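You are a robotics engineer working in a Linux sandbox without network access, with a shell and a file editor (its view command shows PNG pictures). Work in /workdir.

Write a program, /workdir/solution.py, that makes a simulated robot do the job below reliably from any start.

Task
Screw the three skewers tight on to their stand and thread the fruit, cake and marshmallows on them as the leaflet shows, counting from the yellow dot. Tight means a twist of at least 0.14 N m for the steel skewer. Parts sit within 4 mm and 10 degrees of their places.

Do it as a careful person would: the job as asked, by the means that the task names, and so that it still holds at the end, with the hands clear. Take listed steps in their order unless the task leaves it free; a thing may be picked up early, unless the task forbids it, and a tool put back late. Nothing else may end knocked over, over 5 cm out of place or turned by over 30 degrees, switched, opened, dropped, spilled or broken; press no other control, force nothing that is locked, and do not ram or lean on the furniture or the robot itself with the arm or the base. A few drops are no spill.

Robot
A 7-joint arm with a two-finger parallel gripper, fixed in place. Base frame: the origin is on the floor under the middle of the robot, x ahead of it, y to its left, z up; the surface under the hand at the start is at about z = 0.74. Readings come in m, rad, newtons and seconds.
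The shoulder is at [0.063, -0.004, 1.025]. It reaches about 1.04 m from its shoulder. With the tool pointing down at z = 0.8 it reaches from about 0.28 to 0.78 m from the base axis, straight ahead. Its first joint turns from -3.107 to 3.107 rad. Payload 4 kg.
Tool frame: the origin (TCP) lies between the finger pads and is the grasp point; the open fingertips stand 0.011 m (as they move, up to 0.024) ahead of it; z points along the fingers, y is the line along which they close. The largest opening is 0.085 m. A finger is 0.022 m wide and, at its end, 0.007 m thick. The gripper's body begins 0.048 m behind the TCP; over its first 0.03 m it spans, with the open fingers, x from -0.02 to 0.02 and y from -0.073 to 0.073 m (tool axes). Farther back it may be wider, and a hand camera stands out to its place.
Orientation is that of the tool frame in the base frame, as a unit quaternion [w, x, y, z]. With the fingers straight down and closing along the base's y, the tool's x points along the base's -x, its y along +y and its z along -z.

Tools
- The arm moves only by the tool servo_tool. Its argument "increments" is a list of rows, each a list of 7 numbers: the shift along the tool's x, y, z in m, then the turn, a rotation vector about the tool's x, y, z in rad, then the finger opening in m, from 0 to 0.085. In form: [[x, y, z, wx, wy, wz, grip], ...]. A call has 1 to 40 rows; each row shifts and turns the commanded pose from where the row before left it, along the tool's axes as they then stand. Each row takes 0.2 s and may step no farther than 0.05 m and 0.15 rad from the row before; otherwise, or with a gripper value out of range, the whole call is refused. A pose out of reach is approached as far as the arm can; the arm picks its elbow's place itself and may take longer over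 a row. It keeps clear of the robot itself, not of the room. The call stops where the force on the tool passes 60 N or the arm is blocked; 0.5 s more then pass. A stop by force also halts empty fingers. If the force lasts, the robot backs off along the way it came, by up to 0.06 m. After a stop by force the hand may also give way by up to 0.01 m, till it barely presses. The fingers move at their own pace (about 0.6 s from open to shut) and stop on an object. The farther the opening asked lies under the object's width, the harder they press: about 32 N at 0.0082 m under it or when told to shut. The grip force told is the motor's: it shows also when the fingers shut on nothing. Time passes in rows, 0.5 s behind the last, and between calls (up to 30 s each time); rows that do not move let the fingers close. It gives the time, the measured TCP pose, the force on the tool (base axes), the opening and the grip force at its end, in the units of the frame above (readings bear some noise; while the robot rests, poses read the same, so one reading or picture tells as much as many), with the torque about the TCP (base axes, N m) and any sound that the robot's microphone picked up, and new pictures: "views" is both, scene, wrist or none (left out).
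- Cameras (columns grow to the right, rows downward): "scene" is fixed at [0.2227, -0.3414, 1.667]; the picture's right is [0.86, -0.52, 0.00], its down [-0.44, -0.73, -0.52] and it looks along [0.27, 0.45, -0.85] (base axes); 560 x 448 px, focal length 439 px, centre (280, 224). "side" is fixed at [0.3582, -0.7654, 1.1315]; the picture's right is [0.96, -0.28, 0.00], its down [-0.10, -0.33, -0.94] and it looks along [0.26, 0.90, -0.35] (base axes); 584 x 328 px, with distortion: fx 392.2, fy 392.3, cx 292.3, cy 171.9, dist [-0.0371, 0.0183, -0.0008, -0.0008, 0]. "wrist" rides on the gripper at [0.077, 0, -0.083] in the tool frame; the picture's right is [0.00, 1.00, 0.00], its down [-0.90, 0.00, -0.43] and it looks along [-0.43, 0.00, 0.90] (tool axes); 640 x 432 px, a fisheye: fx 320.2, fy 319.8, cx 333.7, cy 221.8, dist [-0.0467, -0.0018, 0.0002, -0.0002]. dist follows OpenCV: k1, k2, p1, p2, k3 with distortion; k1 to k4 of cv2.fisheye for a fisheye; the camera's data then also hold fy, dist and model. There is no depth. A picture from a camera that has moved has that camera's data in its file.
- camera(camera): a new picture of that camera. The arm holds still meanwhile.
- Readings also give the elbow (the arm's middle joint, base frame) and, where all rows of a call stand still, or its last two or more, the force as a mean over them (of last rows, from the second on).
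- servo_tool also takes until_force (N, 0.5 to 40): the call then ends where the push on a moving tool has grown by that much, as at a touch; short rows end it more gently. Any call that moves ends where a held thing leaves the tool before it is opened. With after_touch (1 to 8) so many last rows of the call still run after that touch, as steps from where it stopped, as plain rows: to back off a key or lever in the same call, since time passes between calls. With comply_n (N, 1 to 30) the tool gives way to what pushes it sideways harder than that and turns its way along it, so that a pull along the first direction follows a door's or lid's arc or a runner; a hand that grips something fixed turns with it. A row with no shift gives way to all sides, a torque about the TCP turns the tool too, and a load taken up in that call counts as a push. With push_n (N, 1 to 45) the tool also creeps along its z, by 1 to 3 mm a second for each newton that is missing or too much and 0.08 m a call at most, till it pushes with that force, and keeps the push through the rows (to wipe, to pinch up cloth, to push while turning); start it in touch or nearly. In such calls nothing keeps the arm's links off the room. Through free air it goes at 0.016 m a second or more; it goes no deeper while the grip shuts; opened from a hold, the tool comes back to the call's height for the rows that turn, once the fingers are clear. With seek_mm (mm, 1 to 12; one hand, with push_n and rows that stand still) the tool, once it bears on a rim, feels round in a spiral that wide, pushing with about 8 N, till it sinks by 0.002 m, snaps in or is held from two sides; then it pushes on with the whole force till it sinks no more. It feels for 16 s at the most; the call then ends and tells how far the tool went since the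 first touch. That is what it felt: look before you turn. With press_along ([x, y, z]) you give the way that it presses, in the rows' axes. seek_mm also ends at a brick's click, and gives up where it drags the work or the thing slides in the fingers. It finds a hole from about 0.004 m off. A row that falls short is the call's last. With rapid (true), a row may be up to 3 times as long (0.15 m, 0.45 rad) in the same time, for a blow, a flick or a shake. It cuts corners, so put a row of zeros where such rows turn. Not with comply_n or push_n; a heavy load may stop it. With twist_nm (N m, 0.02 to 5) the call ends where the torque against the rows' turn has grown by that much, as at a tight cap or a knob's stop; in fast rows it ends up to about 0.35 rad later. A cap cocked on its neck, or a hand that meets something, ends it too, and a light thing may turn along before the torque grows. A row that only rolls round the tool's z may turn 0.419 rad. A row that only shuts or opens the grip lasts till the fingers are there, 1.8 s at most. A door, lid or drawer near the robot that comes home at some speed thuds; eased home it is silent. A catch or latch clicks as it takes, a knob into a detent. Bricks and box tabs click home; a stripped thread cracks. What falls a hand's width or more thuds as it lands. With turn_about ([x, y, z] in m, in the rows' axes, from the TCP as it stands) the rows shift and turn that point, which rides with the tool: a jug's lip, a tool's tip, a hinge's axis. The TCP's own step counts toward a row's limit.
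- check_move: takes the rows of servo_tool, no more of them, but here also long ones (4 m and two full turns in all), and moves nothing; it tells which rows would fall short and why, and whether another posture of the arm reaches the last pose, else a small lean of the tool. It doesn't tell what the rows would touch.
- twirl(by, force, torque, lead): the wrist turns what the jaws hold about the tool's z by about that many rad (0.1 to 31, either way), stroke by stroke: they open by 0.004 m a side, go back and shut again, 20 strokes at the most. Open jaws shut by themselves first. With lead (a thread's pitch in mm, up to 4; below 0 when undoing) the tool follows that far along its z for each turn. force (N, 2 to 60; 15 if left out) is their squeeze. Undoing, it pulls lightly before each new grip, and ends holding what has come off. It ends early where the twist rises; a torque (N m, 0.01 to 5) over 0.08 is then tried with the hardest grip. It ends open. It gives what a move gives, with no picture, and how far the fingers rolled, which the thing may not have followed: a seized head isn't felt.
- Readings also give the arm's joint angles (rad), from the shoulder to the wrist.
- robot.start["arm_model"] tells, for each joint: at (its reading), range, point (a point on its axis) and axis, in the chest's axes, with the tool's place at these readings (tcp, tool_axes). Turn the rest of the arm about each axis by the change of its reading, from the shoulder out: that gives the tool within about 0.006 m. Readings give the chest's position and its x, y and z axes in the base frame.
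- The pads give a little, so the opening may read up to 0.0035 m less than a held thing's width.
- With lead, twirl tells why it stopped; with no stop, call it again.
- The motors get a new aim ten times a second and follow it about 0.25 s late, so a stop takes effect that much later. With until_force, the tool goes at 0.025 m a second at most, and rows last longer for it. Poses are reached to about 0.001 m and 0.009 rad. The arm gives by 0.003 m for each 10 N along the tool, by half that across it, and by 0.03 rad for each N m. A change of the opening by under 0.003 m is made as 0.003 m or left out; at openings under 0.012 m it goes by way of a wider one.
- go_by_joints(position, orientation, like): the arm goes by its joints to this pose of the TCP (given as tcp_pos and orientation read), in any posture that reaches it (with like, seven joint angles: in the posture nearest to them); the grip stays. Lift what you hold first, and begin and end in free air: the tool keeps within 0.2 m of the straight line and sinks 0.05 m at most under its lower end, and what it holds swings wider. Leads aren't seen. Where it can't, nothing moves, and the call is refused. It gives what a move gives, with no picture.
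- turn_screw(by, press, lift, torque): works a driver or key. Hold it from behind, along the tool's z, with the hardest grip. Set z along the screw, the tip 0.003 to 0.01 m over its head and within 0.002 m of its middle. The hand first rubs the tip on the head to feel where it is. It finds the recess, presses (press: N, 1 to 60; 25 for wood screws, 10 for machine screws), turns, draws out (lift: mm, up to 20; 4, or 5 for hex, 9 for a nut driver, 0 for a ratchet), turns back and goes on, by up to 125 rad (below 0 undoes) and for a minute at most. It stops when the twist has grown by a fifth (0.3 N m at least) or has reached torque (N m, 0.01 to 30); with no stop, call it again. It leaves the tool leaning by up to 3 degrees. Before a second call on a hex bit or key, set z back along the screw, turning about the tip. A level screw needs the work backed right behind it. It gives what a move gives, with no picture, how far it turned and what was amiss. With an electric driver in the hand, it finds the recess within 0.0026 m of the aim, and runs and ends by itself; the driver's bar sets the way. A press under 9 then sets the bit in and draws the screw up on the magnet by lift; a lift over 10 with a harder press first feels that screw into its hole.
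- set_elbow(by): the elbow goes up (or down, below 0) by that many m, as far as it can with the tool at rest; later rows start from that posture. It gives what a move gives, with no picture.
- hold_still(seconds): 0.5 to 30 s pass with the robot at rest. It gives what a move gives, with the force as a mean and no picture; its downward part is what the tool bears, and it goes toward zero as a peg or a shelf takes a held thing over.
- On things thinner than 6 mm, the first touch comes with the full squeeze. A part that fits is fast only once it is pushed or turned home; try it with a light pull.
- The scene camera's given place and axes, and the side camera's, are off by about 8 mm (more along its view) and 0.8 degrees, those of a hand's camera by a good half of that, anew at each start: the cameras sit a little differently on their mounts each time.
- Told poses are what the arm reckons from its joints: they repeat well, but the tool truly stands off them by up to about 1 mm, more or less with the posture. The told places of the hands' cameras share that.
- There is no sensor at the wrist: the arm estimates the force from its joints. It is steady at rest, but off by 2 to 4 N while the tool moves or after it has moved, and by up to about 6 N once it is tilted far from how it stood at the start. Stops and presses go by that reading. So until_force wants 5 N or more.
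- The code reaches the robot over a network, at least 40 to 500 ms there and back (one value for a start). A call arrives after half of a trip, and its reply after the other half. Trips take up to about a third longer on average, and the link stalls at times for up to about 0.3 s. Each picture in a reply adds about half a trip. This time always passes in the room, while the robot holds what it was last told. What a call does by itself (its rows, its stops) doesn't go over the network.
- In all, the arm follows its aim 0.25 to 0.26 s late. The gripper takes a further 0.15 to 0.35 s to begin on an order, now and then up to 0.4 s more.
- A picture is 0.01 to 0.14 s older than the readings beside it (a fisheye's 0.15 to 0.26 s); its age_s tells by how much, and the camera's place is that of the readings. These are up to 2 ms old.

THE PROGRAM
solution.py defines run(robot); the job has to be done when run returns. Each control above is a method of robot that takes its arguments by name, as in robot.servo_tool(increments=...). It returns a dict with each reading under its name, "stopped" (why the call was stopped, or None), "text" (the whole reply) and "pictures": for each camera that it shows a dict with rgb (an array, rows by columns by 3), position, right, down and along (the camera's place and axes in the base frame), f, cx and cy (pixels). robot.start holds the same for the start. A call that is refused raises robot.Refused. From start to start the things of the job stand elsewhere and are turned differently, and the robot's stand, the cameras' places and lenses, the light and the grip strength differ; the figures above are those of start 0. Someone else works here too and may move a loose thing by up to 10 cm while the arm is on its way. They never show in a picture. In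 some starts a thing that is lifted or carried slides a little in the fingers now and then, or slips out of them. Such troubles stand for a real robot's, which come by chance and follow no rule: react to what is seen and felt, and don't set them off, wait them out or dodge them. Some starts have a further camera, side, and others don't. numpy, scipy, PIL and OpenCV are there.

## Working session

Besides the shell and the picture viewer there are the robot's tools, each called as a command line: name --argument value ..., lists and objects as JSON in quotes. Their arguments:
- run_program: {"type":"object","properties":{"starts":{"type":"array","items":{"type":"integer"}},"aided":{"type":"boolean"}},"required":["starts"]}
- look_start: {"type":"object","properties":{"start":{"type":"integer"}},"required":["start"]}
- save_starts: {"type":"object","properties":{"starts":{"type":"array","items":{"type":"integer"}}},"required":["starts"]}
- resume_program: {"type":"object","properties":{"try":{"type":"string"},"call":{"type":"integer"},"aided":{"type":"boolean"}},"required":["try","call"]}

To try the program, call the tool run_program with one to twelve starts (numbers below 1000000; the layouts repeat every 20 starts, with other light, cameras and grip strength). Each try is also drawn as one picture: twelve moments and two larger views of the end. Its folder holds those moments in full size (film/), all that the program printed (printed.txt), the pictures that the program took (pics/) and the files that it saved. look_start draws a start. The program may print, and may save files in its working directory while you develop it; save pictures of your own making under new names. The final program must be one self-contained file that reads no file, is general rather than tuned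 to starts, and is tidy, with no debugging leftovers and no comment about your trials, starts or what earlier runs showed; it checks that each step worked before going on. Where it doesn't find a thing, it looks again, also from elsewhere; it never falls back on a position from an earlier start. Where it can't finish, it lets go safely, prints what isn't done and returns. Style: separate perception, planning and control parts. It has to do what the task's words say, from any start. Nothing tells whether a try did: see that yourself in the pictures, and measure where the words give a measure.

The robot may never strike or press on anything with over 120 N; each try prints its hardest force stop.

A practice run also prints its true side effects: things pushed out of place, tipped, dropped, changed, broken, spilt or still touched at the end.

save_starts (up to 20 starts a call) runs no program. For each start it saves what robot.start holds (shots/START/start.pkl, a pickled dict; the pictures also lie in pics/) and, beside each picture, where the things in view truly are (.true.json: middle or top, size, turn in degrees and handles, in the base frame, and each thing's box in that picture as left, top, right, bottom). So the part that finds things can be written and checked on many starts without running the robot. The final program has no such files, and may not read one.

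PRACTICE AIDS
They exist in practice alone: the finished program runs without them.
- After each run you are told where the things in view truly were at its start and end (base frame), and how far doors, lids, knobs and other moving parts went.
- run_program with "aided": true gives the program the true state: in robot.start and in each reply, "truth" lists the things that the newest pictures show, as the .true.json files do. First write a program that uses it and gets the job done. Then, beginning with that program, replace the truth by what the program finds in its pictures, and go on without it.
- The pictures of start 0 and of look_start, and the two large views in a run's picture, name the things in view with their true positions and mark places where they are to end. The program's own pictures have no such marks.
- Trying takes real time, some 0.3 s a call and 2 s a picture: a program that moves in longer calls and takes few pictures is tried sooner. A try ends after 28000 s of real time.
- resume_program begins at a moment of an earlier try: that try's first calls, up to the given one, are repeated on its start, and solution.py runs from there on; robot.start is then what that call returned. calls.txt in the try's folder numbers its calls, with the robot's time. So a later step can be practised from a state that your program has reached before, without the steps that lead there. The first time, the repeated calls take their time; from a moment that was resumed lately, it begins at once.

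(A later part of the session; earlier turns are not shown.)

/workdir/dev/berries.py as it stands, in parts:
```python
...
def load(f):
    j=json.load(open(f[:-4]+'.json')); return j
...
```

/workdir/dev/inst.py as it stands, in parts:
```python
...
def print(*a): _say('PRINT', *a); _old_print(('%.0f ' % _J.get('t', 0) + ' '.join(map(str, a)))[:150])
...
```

View /workdir/v/berries.png

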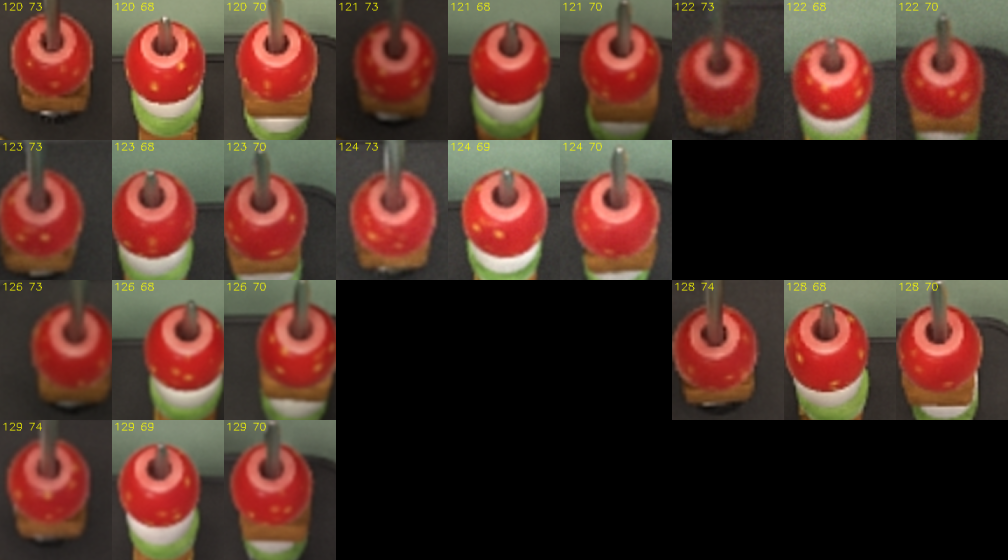

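View /workdir/v/sb.png

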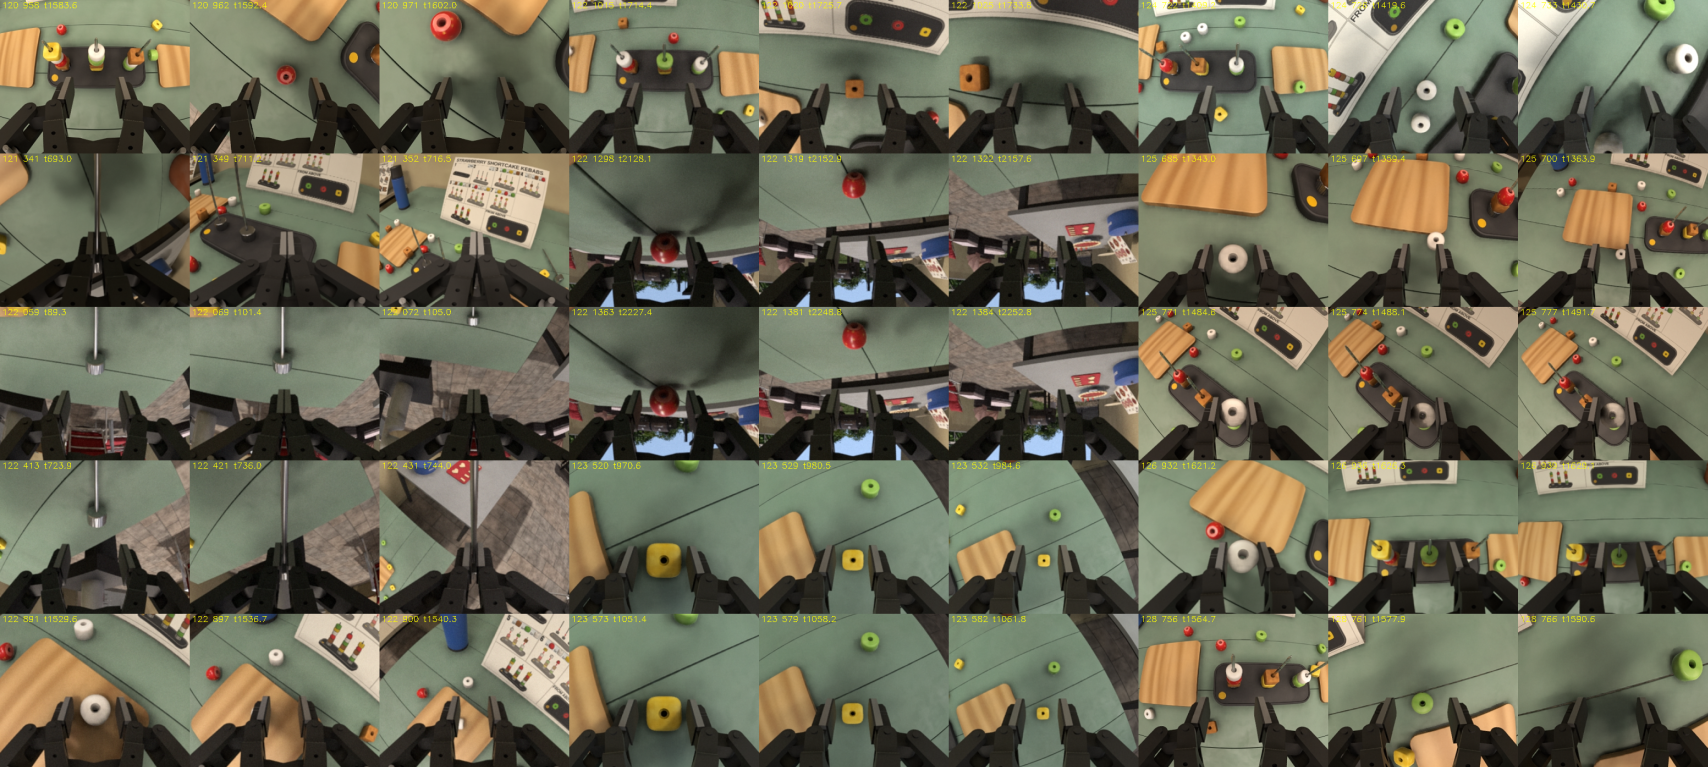

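View /workdir/v/ends.png

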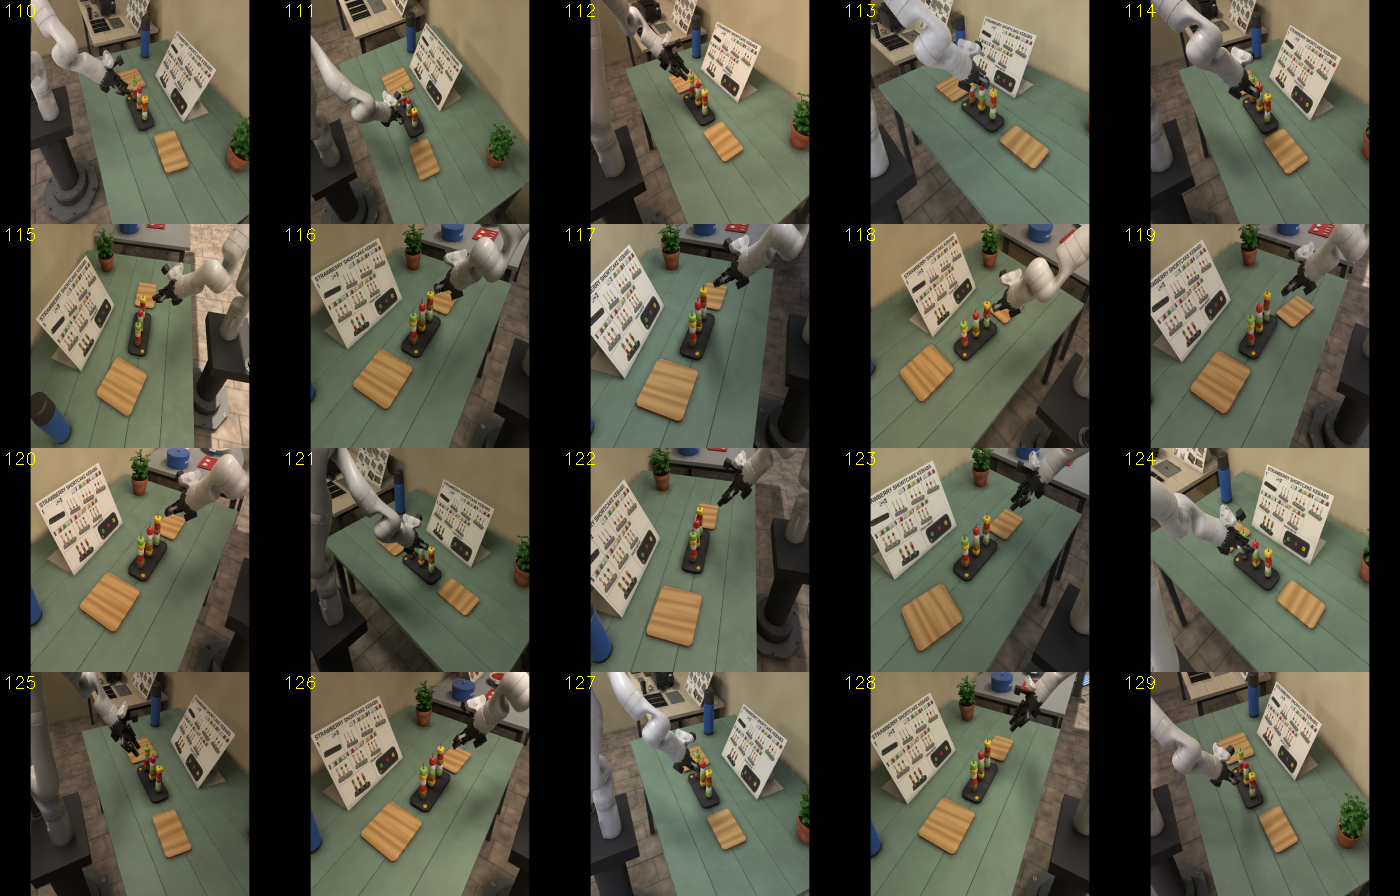

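```bash
cd /workdir && md5sum solution.py && cat dev/berries.py && ls && ls -d */033_start12[57]* 2>/dev/null
```

```text
3231e5176a910620daec4f96167f93d6  solution.py
import sys,cv2,glob,json,re,numpy as np
def load(f):
    j=json.load(open(f[:-4]+'.json')); return j
def proj(j,p):
    R=np.column_stack([j['right'],j['down'],j['along']]); q=(np.array(p)-j['position'])@R
    o=np.hypot(q[0],q[1]); a=np.arctan2(o,q[2]); a*=np.polyval([*j['dist'][3::-1],1.0],a*a)
    return q[:2]/o*a*np.array([j['f'],j['fy']])+[j['cx'],j['cy']]
rows=[]
for arg in sys.argv[1:]:
    run,x,y=arg.split(','); x,y=float(x),float(y)
    fs=sorted(glob.glob(f'runs/{run}/pics/*_wrist.png'),key=lambda f:int(re.search(r'(\d+)_wrist',f)[1]))
    js=[load(f) for f in fs]; row=[]
    for dy,z in ((0.08,.816),(0,.884),(-0.08,.864)):
        p=np.array([x,y+dy,z]); best=None
        for f,j in zip(fs,js):
            c=np.array(j['position']); d=np.linalg.norm(c-p); el=np.degrees(np.arcsin((c[2]-z)/d))
            if not (abs(c[2]-1.078)<0.004 and abs(c[1]-p[1])<0.05 and 0.3<c[0]<0.6) or best: continue
            u=proj(j,p)
            if not (50<u[0]<590 and 35<u[1]<300): continue
            im=cv2.imread(f); w=im[int(u[1])-14:int(u[1])+15,int(u[0])-14:int(u[0])+15].astype(float)
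            if j['along'][2]<-0.95 and np.mean((w[...,2]>2.2*w[...,1])&(w[...,2]>50))>0.35: best=(0,im,u,d,el,j)
        if best is None: row.append(np.zeros((200,160,3),np.uint8)); continue
        _,im,u,d,el,j=best; up=proj(j,p+[0,0,0.01])-u; ang=np.degrees(np.arctan2(up[0],-up[1]))
        M=cv2.getRotationMatrix2D(tuple(map(float,u)),ang,d*12); M[:,2]+=np.array([80,100])-u
        c=cv2.warpAffine(im,M,(160,200),flags=cv2.INTER_CUBIC); cv2.putText(c,'%s %d'%(run[-3:],el),(2,14),0,0.5,(0,255,255),1); row.append(c)
    rows.append(np.hstack(row))
while len(rows)%3: rows.append(rows[0]*0)
cv2.imwrite('v/a.png',np.vstack([np.hstack(rows[k:k+3]) for k in range(0,len(rows),3)]))
__pycache__
dev
pics
runs
shots
solution.py
src
start0
v
runs/033_start125
runs/033_start127
```

```bash
cd /workdir && sed -e 's/<0.004 and/<0.02 and/' dev/berries.py > dev/berries2.py && ls runs/033_start125 runs/033_start127 && python3 - <<'E'
import glob,json,re
for run in ('033_start125','033_start127'):
    fs=sorted(glob.glob(f'runs/{run}/pics/*_wrist.json'),key=lambda f:int(re.search(r'(\d+)_wrist',f)[1]))
    print(run,len(fs))
    for f in fs:
        j=json.load(open(f)); 
        if j['along'][2]<-0.95: print(' ',f[-14:],[round(v,3) for v in j['position']],round(j['along'][2],2))
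E
cat runs/033_start125/printed.txt | head -40; python3 dev/berries2.py 033_start125,.585,.1 033_start127,.585,.05
```

```text
runs/033_start125:
calls.txt
film
film.png
pics
printed.txt
solution.py

runs/033_start127:
calls.txt
film
film.png
pics
printed.txt
solution.py
033_start125 195
  004_wrist.json [0.454, 0.475, 1.109] -0.99
  008_wrist.json [0.449, 0.17, 1.11] -0.99
  012_wrist.json [0.465, -0.167, 1.109] -0.99
  015_wrist.json [0.474, -0.468, 1.11] -0.99
  019_wrist.json [0.686, -0.447, 1.11] -1.0
  023_wrist.json [0.728, -0.149, 1.11] -1.0
  026_wrist.json [0.72, 0.174, 1.109] -1.0
  030_wrist.json [0.677, 0.444, 1.109] -1.0
  034_wrist.json [0.591, 0.201, 0.979] -1.0
  040_wrist.json [0.52, 0.16, 0.96] -0.97
  045_wrist.json [0.641, 0.101, 0.98] -0.96
  049_wrist.json [0.571, 0.07, 0.969] -0.95
  055_wrist.json [0.591, 0.002, 0.979] -1.0
  490_wrist.json [0.513, 0.181, 1.078] -0.97
  494_wrist.json [0.47, 0.204, 0.908] -0.97
  542_wrist.json [0.512, 0.1, 1.077] -0.97
  590_wrist.json [0.513, 0.022, 1.077] -0.97
  629_wrist.json [0.511, 0.181, 1.077] -0.97
  633_wrist.json [0.639, 0.402, 0.972] -0.97
  639_wrist.json [0.639, 0.403, 0.893] -0.97
  645_wrist.json [0.639, 0.402, 0.972] -0.97
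  649_wrist.json [0.542, 0.101, 1.077] -0.99
  652_wrist.json [0.6, 0.099, 1.067] -0.99
  655_wrist.json [0.599, 0.101, 1.048] -0.99
  658_wrist.json [0.6, 0.099, 0.969] -0.99
  666_wrist.json [0.514, 0.101, 1.077] -0.97
  670_wrist.json [0.451, 0.159, 0.937] -0.97
  704_wrist.json [0.473, 0.495, 1.11] -0.99
  708_wrist.json [0.45, 0.135, 1.109] -0.99
  711_wrist.json [0.472, -0.151, 1.11] -0.99
  714_wrist.json [0.451, -0.469, 1.11] -0.99
  717_wrist.json [0.686, -0.443, 1.11] -1.0
  720_wrist.json [0.729, -0.174, 1.11] -1.0
  723_wrist.json [0.711, 0.169, 1.11] -1.0
  726_wrist.json [0.695, 0.421, 1.11] -1.0
  729_wrist.json [0.513, 0.021, 1.078] -0.97
  781_wrist.json [0.45, 0.539, 1.11] -0.99
  784_wrist.json [0.461, 0.151, 1.109] -0.99
  787_wrist.json [0.436, -0.135, 1.109] -0.99
  790_wrist.json [0.479, -0.501, 1.109] -0.99
  793_wrist.json [0.664, -0.457, 1.109] -1.0
  796_wrist.json [0.723, -0.198, 1.11] -1.0
  800_wrist.json [0.691, 0.179, 1.109] -1.0
  803_wrist.json [0.66, 0.464, 1.109] -1.0
  814_wrist.json [0.395, -0.407, 0.961] -0.97
  819_wrist.json [0.399, -0.409, 0.881] -0.97
  828_wrist.json [0.399, -0.408, 0.96] -0.97
  831_wrist.json [0.527, 0.036, 1.076] -0.97
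  834_wrist.json [0.585, 0.021, 1.067] -0.97
  837_wrist.json [0.585, 0.021, 1.049] -0.97
  841_wrist.json [0.587, 0.021, 0.971] -0.97
  847_wrist.json [0.516, 0.042, 1.077] -0.97
  852_wrist.json [0.709, 0.545, 0.958] -1.0
  858_wrist.json [0.709, 0.544, 0.878] -1.0
  864_wrist.json [0.709, 0.544, 0.958] -1.0
  867_wrist.json [0.545, 0.179, 1.074] -1.0
  871_wrist.json [0.606, 0.178, 1.063] -1.0
  874_wrist.json [0.606, 0.178, 1.046] -1.0
  877_wrist.json [0.607, 0.179, 1.0] -1.0
  883_wrist.json [0.513, 0.181, 1.078] -0.97
  888_wrist.json [0.765, 0.135, 0.959] -1.0
  894_wrist.json [0.765, 0.133, 0.879] -1.0
  900_wrist.json [0.765, 0.134, 0.959] -1.0
  904_wrist.json [0.548, 0.101, 1.074] -1.0
  909_wrist.json [0.608, 0.101, 1.063] -1.0
  912_wrist.json [0.609, 0.101, 1.046] -1.0
  915_wrist.json [0.607, 0.101, 0.992] -1.0
  921_wrist.json [0.513, 0.102, 1.078] -0.97
  925_wrist.json [0.752, 0.348, 0.961] -1.0
  934_wrist.json [0.752, 0.348, 0.88] -1.0
  943_wrist.json [0.751, 0.346, 0.961] -1.0
  947_wrist.json [0.547, 0.021, 1.076] -1.0
  950_wrist.json [0.608, 0.02, 1.066] -1.0
  954_wrist.json [0.607, 0.02, 1.049] -1.0
  957_wrist.json [0.607, 0.02, 0.995] -1.0
  964_wrist.json [0.513, 0.02, 1.078] -0.97
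  976_wrist.json [0.551, -0.39, 0.943] -0.96
  981_wrist.json [0.553, -0.389, 0.863] -0.96
  987_wrist.json [0.554, -0.389, 0.943] -0.96
  992_wrist.json [0.585, 0.181, 1.059] -0.97
  998_wrist.json [0.644, 0.181, 1.05] -0.97
  001_wrist.json [0.645, 0.181, 1.031] -0.96
  004_wrist.json [0.645, 0.181, 1.011] -0.96
  012_wrist.json [0.512, 0.181, 1.077] -0.97
  016_wrist.json [0.469, 0.205, 0.907] -0.97
  024_wrist.json [0.777, 0.256, 0.959] -1.0
  030_wrist.json [0.775, 0.256, 0.88] -1.0
  039_wrist.json [0.777, 0.255, 0.958] -1.0
  043_wrist.json [0.546, 0.097, 1.075] -1.0
  049_wrist.json [0.606, 0.104, 1.066] -1.0
  052_wrist.json [0.606, 0.103, 1.047] -1.0
  055_wrist.json [0.606, 0.104, 1.015] -1.0
  062_wrist.json [0.513, 0.101, 1.077] -0.97
  066_wrist.json [0.762, 0.515, 0.96] -1.0
  072_wrist.json [0.763, 0.513, 0.879] -1.0
  078_wrist.json [0.762, 0.515, 0.959] -1.0
  082_wrist.json [0.547, 0.025, 1.075] -1.0
  086_wrist.json [0.607, 0.017, 1.065] -1.0
  089_wrist.json [0.607, 0.016, 1.046] -1.0
  092_wrist.json [0.608, 0.017, 1.02] -1.0
  099_wrist.json [0.512, 0.021, 1.077] -0.96
  103_wrist.json [0.525, 0.13, 0.943] -0.96
  108_wrist.json [0.525, 0.131, 0.864] -0.96
  129_wrist.json [0.525, 0.13, 0.942] -0.96
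  132_wrist.json [0.586, 0.181, 1.059] -0.96
  138_wrist.json [0.644, 0.197, 1.049] -0.96
  142_wrist.json [0.643, 0.197, 1.031] -0.97
  149_wrist.json [0.512, 0.181, 1.077] -0.97
  155_wrist.json [0.696, 0.299, 0.943] -0.96
  162_wrist.json [0.695, 0.298, 0.863] -0.96
  180_wrist.json [0.697, 0.298, 0.943] -0.97
  184_wrist.json [0.586, 0.101, 1.059] -0.96
  187_wrist.json [0.645, 0.109, 1.049] -0.96
  190_wrist.json [0.645, 0.109, 1.032] -0.96
  197_wrist.json [0.513, 0.101, 1.077] -0.97
  202_wrist.json [0.477, -0.219, 0.963] -1.0
  209_wrist.json [0.478, -0.219, 0.883] -1.0
  215_wrist.json [0.477, -0.22, 0.964] -1.0
  219_wrist.json [0.547, 0.021, 1.079] -1.0
  222_wrist.json [0.607, 0.021, 1.069] -1.0
  225_wrist.json [0.608, 0.021, 1.051] -1.0
  232_wrist.json [0.512, 0.021, 1.077] -0.97
  240_wrist.json [0.482, 0.079, 1.009] -0.97
  243_wrist.json [0.47, 0.206, 0.907] -0.97
  249_wrist.json [0.477, 0.147, 0.907] -0.97
  252_wrist.json [0.477, 0.147, 0.928] -0.97
  258_wrist.json [0.482, 0.078, 1.009] -0.97
033_start127 167
  004_wrist.json [0.455, 0.476, 1.109] -0.99
  007_wrist.json [0.449, 0.171, 1.11] -0.99
  011_wrist.json [0.463, -0.166, 1.11] -0.99
  014_wrist.json [0.474, -0.468, 1.11] -0.99
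  018_wrist.json [0.685, -0.445, 1.11] -1.0
  021_wrist.json [0.727, -0.149, 1.109] -1.0
  025_wrist.json [0.72, 0.173, 1.11] -1.0
  029_wrist.json [0.676, 0.444, 1.11] -1.0
  033_wrist.json [0.594, 0.15, 0.98] -1.0
  039_wrist.json [0.523, 0.109, 0.959] -0.97
  044_wrist.json [0.643, 0.05, 0.98] -0.96
  048_wrist.json [0.573, 0.011, 0.97] -0.95
  053_wrist.json [0.593, -0.051, 0.98] -1.0
  470_wrist.json [0.51, 0.129, 1.077] -0.97
  481_wrist.json [0.565, -0.292, 0.973] -0.97
  486_wrist.json [0.565, -0.291, 0.894] -0.97
  492_wrist.json [0.565, -0.292, 0.972] -0.97
  497_wrist.json [0.523, 0.049, 1.077] -0.97
  500_wrist.json [0.583, 0.051, 1.067] -0.97
  503_wrist.json [0.583, 0.051, 1.05] -0.97
  506_wrist.json [0.583, 0.051, 0.956] -0.97
  514_wrist.json [0.51, 0.05, 1.077] -0.97
  517_wrist.json [0.48, 0.108, 0.908] -0.97
  575_wrist.json [0.51, -0.031, 1.078] -0.97
  623_wrist.json [0.51, 0.129, 1.078] -0.97
  670_wrist.json [0.51, 0.049, 1.078] -0.97
  673_wrist.json [0.48, 0.107, 0.908] -0.97
  676_wrist.json [0.48, 0.107, 0.927] -0.97
  733_wrist.json [0.509, -0.032, 1.078] -0.97
  740_wrist.json [0.77, 0.436, 0.958] -1.0
  745_wrist.json [0.771, 0.436, 0.879] -1.0
  764_wrist.json [0.77, 0.435, 0.959] -1.0
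  768_wrist.json [0.546, 0.121, 1.075] -1.0
  771_wrist.json [0.605, 0.135, 1.065] -1.0
  774_wrist.json [0.605, 0.135, 1.047] -1.0
  777_wrist.json [0.606, 0.135, 1.001] -1.0
  784_wrist.json [0.51, 0.129, 1.077] -0.97
  790_wrist.json [0.655, -0.342, 0.961] -0.97
  795_wrist.json [0.655, -0.341, 0.882] -0.97
  811_wrist.json [0.655, -0.341, 0.961] -0.97
  815_wrist.json [0.525, 0.066, 1.078] -0.97
  819_wrist.json [0.583, 0.051, 1.067] -0.97
  822_wrist.json [0.584, 0.05, 1.049] -0.97
  825_wrist.json [0.583, 0.05, 0.996] -0.97
  832_wrist.json [0.51, 0.05, 1.077] -0.97
  876_wrist.json [0.51, -0.03, 1.077] -0.97
  884_wrist.json [0.623, -0.172, 0.955] -0.96
  891_wrist.json [0.623, -0.172, 0.874] -0.96
  903_wrist.json [0.623, -0.172, 0.954] -0.96
  908_wrist.json [0.585, 0.131, 1.057] -0.96
  911_wrist.json [0.644, 0.129, 1.047] -0.96
  914_wrist.json [0.644, 0.13, 1.03] -0.96
  917_wrist.json [0.644, 0.13, 1.008] -0.96
  924_wrist.json [0.51, 0.13, 1.078] -0.97
  931_wrist.json [0.471, 0.165, 0.987] -0.97
  935_wrist.json [0.5, 0.288, 0.96] -1.0
  940_wrist.json [0.5, 0.289, 0.879] -1.0
  946_wrist.json [0.499, 0.287, 0.959] -1.0
  949_wrist.json [0.544, 0.049, 1.075] -1.0
  952_wrist.json [0.605, 0.05, 1.065] -1.0
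  955_wrist.json [0.605, 0.049, 1.046] -1.0
  958_wrist.json [0.606, 0.049, 1.015] -1.0
  965_wrist.json [0.51, 0.049, 1.078] -0.97
  970_wrist.json [0.674, 0.494, 0.953] -1.0
  975_wrist.json [0.673, 0.494, 0.874] -1.0
  981_wrist.json [0.672, 0.494, 0.952] -1.0
  985_wrist.json [0.564, -0.03, 1.069] -1.0
  992_wrist.json [0.625, -0.031, 1.058] -0.99
  995_wrist.json [0.624, -0.03, 1.041] -0.99
  998_wrist.json [0.625, -0.03, 1.015] -0.99
  005_wrist.json [0.51, -0.03, 1.077] -0.97
  010_wrist.json [0.78, 0.027, 0.958] -1.0
  015_wrist.json [0.78, 0.026, 0.879] -1.0
  025_wrist.json [0.78, 0.027, 0.959] -1.0
  029_wrist.json [0.546, 0.119, 1.075] -1.0
  034_wrist.json [0.604, 0.134, 1.065] -1.0
  037_wrist.json [0.605, 0.134, 1.047] -1.0
  044_wrist.json [0.51, 0.13, 1.077] -0.97
  049_wrist.json [0.749, 0.142, 0.943] -0.96
  054_wrist.json [0.749, 0.142, 0.863] -0.96
  069_wrist.json [0.75, 0.142, 0.941] -0.96
  074_wrist.json [0.582, 0.047, 1.059] -0.96
  079_wrist.json [0.642, 0.056, 1.049] -0.96
  082_wrist.json [0.644, 0.057, 1.03] -0.96
  089_wrist.json [0.51, 0.05, 1.078] -0.97
  095_wrist.json [0.565, -0.379, 0.953] -1.0
  100_wrist.json [0.565, -0.377, 0.873] -0.99
  106_wrist.json [0.565, -0.377, 0.954] -1.0
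  109_wrist.json [0.564, -0.032, 1.068] -1.0
  112_wrist.json [0.624, -0.031, 1.058] -1.0
  115_wrist.json [0.624, -0.031, 1.04] -0.99
  122_wrist.json [0.509, -0.03, 1.077] -0.97
  128_wrist.json [0.479, -0.088, 1.009] -0.97
  137_wrist.json [0.47, 0.166, 0.987] -0.97
  140_wrist.json [0.479, 0.108, 0.908] -0.97
  143_wrist.json [0.479, 0.108, 0.928] -0.97
  152_wrist.json [0.479, -0.088, 1.009] -0.97
thread the marshmallow on skewer 3: the marshmallow is not in the hand
thread the marshmallow on skewer 3: the skewer's tip missed the hole
All three skewers are screwed on and threaded.
```

View /workdir/v/a.png

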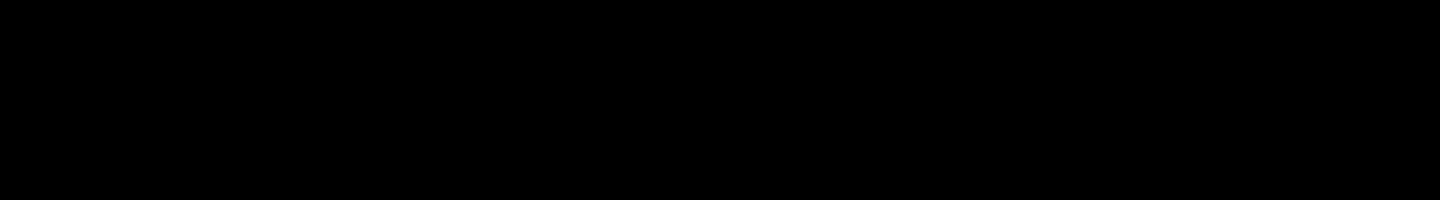

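```bash
cd /workdir && python3 - <<'E'
import cv2,json,numpy as np
def proj(j,p):
    R=np.column_stack([j['right'],j['down'],j['along']]); q=(np.array(p)-j['position'])@R
    o=np.hypot(q[0],q[1]); a=np.arctan2(o,q[2]); a*=np.polyval([*j['dist'][3::-1],1.0],a*a)
    return q[:2]/o*a*np.array([j['f'],j['fy']])+[j['cx'],j['cy']]
rows=[]
for run,ids in (('033_start125',(629,1197,1099)),('033_start127',(623,1089,1005))):
    row=[]
    for i in ids:
        im=cv2.imread(f'runs/{run}/pics/{i:03d}_wrist.png'); cv2.putText(im,f'{run} {i}',(4,16),0,0.5,(0,255,255),1); row.append(im)
    rows.append(np.hstack(row))
cv2.imwrite('v/a.png',np.vstack(rows))
E
ls runs/033_start125/film runs/033_start127/film
```

```text
runs/033_start125/film:
00_0s.png
01_54s.png
02_94s.png
03_158s.png
04_328s.png
05_543s.png
06_744s.png
07_1056s.png
08_1305s.png
09_1610s.png
10_1882s.png
11_2280s.png

runs/033_start127/film:
00_0s.png
01_43s.png
02_95s.png
03_140s.png
04_286s.png
05_394s.png
06_672s.png
07_963s.png
08_1186s.png
09_1387s.png
10_1709s.png
11_1897s.png
```

View /workdir/v/a.png

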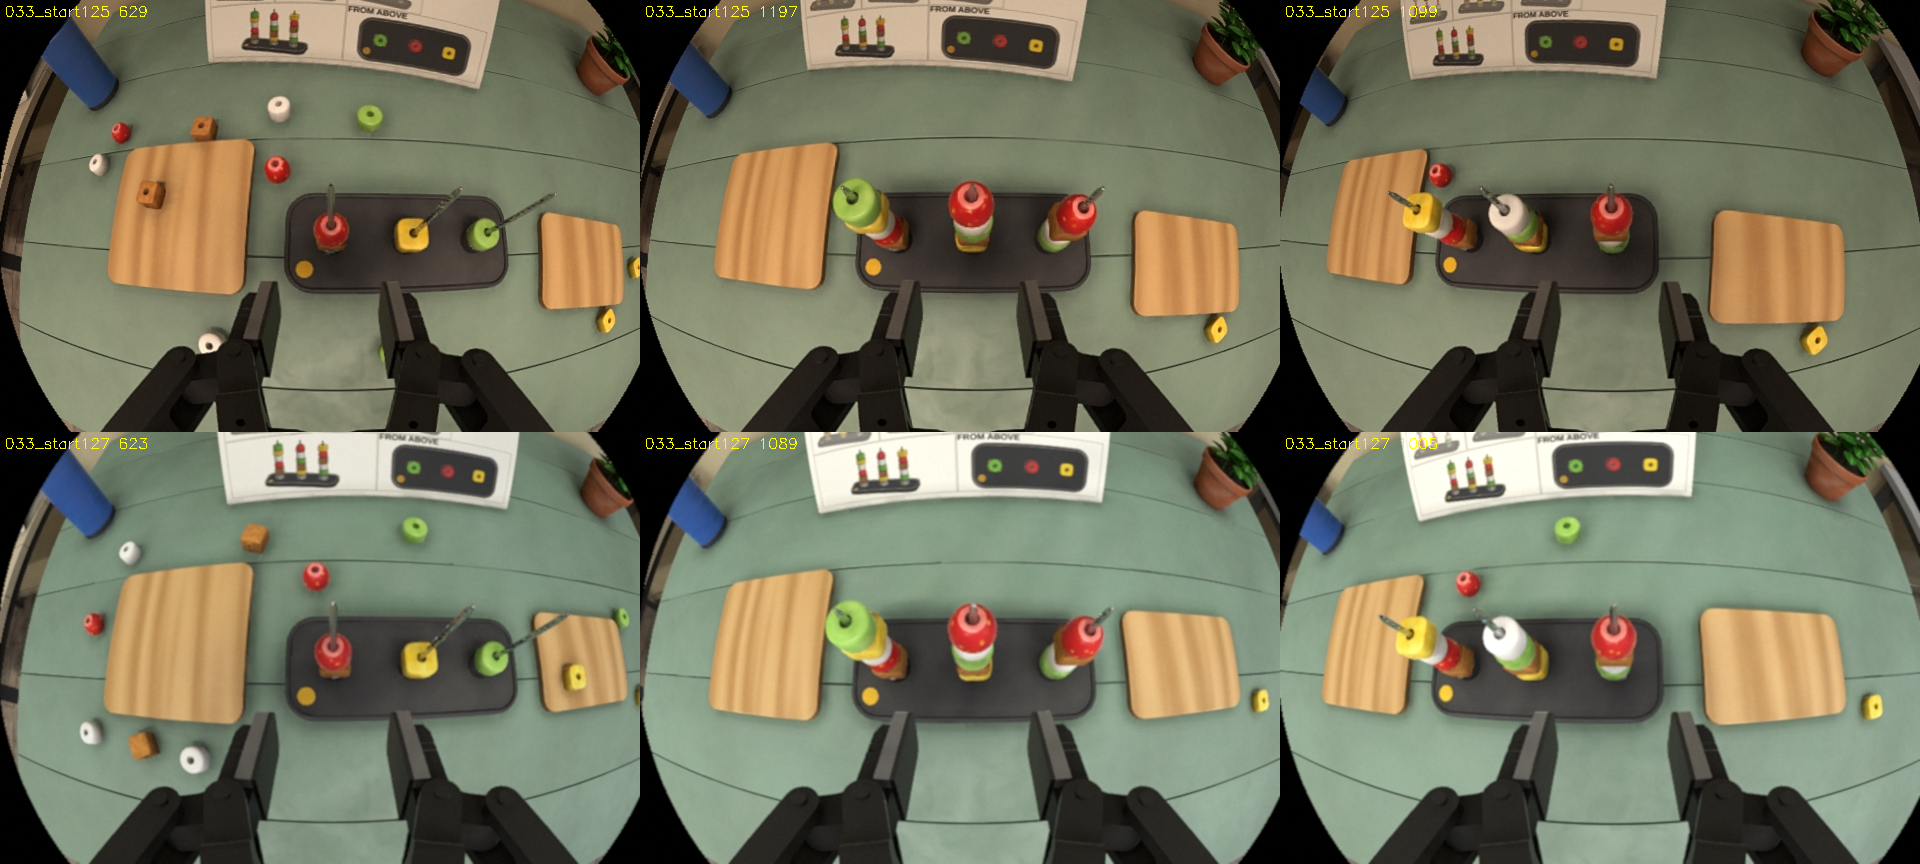

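```bash
cd /workdir && python3 - <<'E'
import cv2,numpy as np
rows=[]
for run,items in (('033_start125',((629,331,230),(1197,331,203),(1099,331,213),(1197,437,213),(1099,185,232))),('033_start127',((623,333,222),(1089,333,195),(1005,333,205),(1089,440,207),(1005,172,228)))):
    row=[]
    for i,u,v in items:
        im=cv2.imread(f'runs/{run}/pics/{i:03d}_wrist.png')[v-40:v+40,u-40:u+40]
        im=cv2.resize(im,None,fx=4,fy=4,interpolation=cv2.INTER_CUBIC); cv2.putText(im,f'{run[-3:]} {i}',(4,16),0,0.5,(0,255,255),1); row.append(im)
    rows.append(np.hstack(row))
cv2.imwrite('v/a.png',np.vstack(rows))
E
md5sum solution.py runs/033_start127/solution.py runs/032_start110/solution.py; grep -nE "open\(|pickle|truth|imwrite|imread|np\.(load|save)" solution.py; wc -l solution.py
```

```text
3231e5176a910620daec4f96167f93d6  solution.py
3231e5176a910620daec4f96167f93d6  runs/033_start127/solution.py
3231e5176a910620daec4f96167f93d6  runs/032_start110/solution.py
2205 solution.py
```

View /workdir/v/a.png

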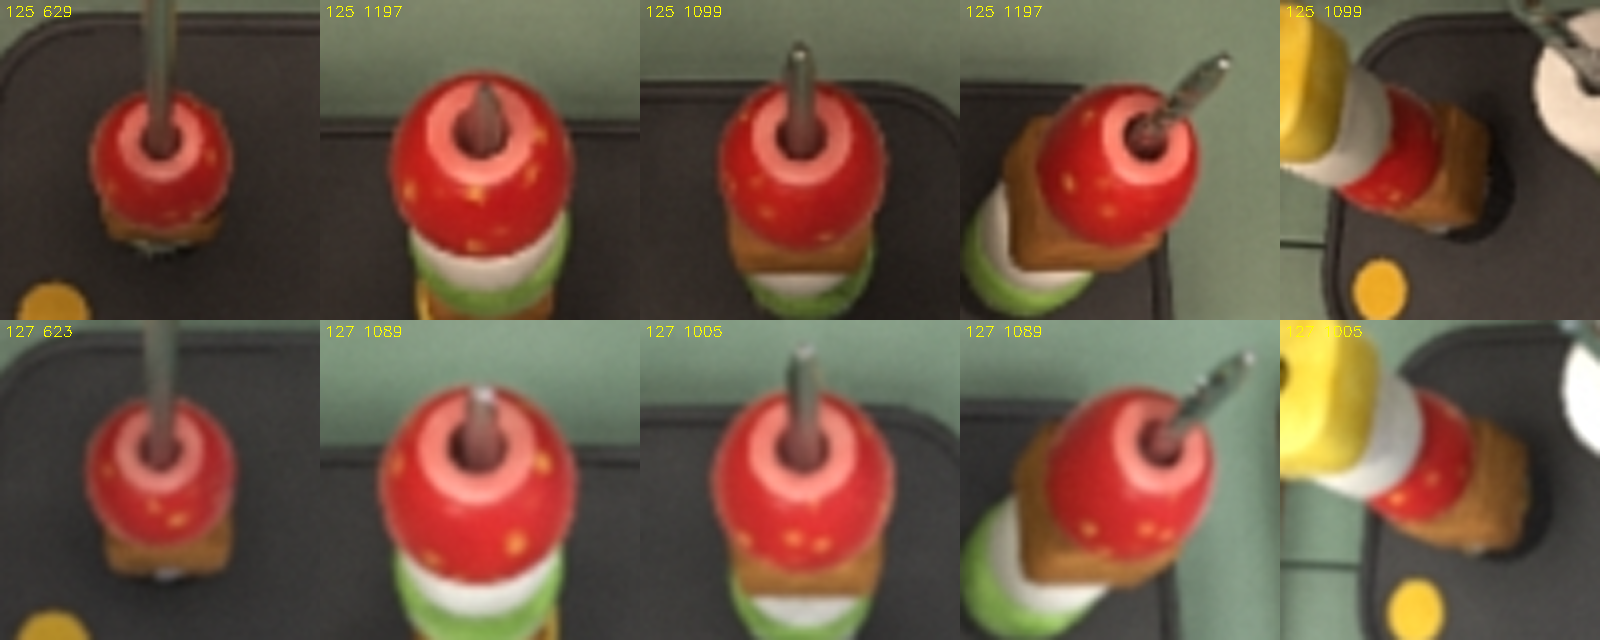

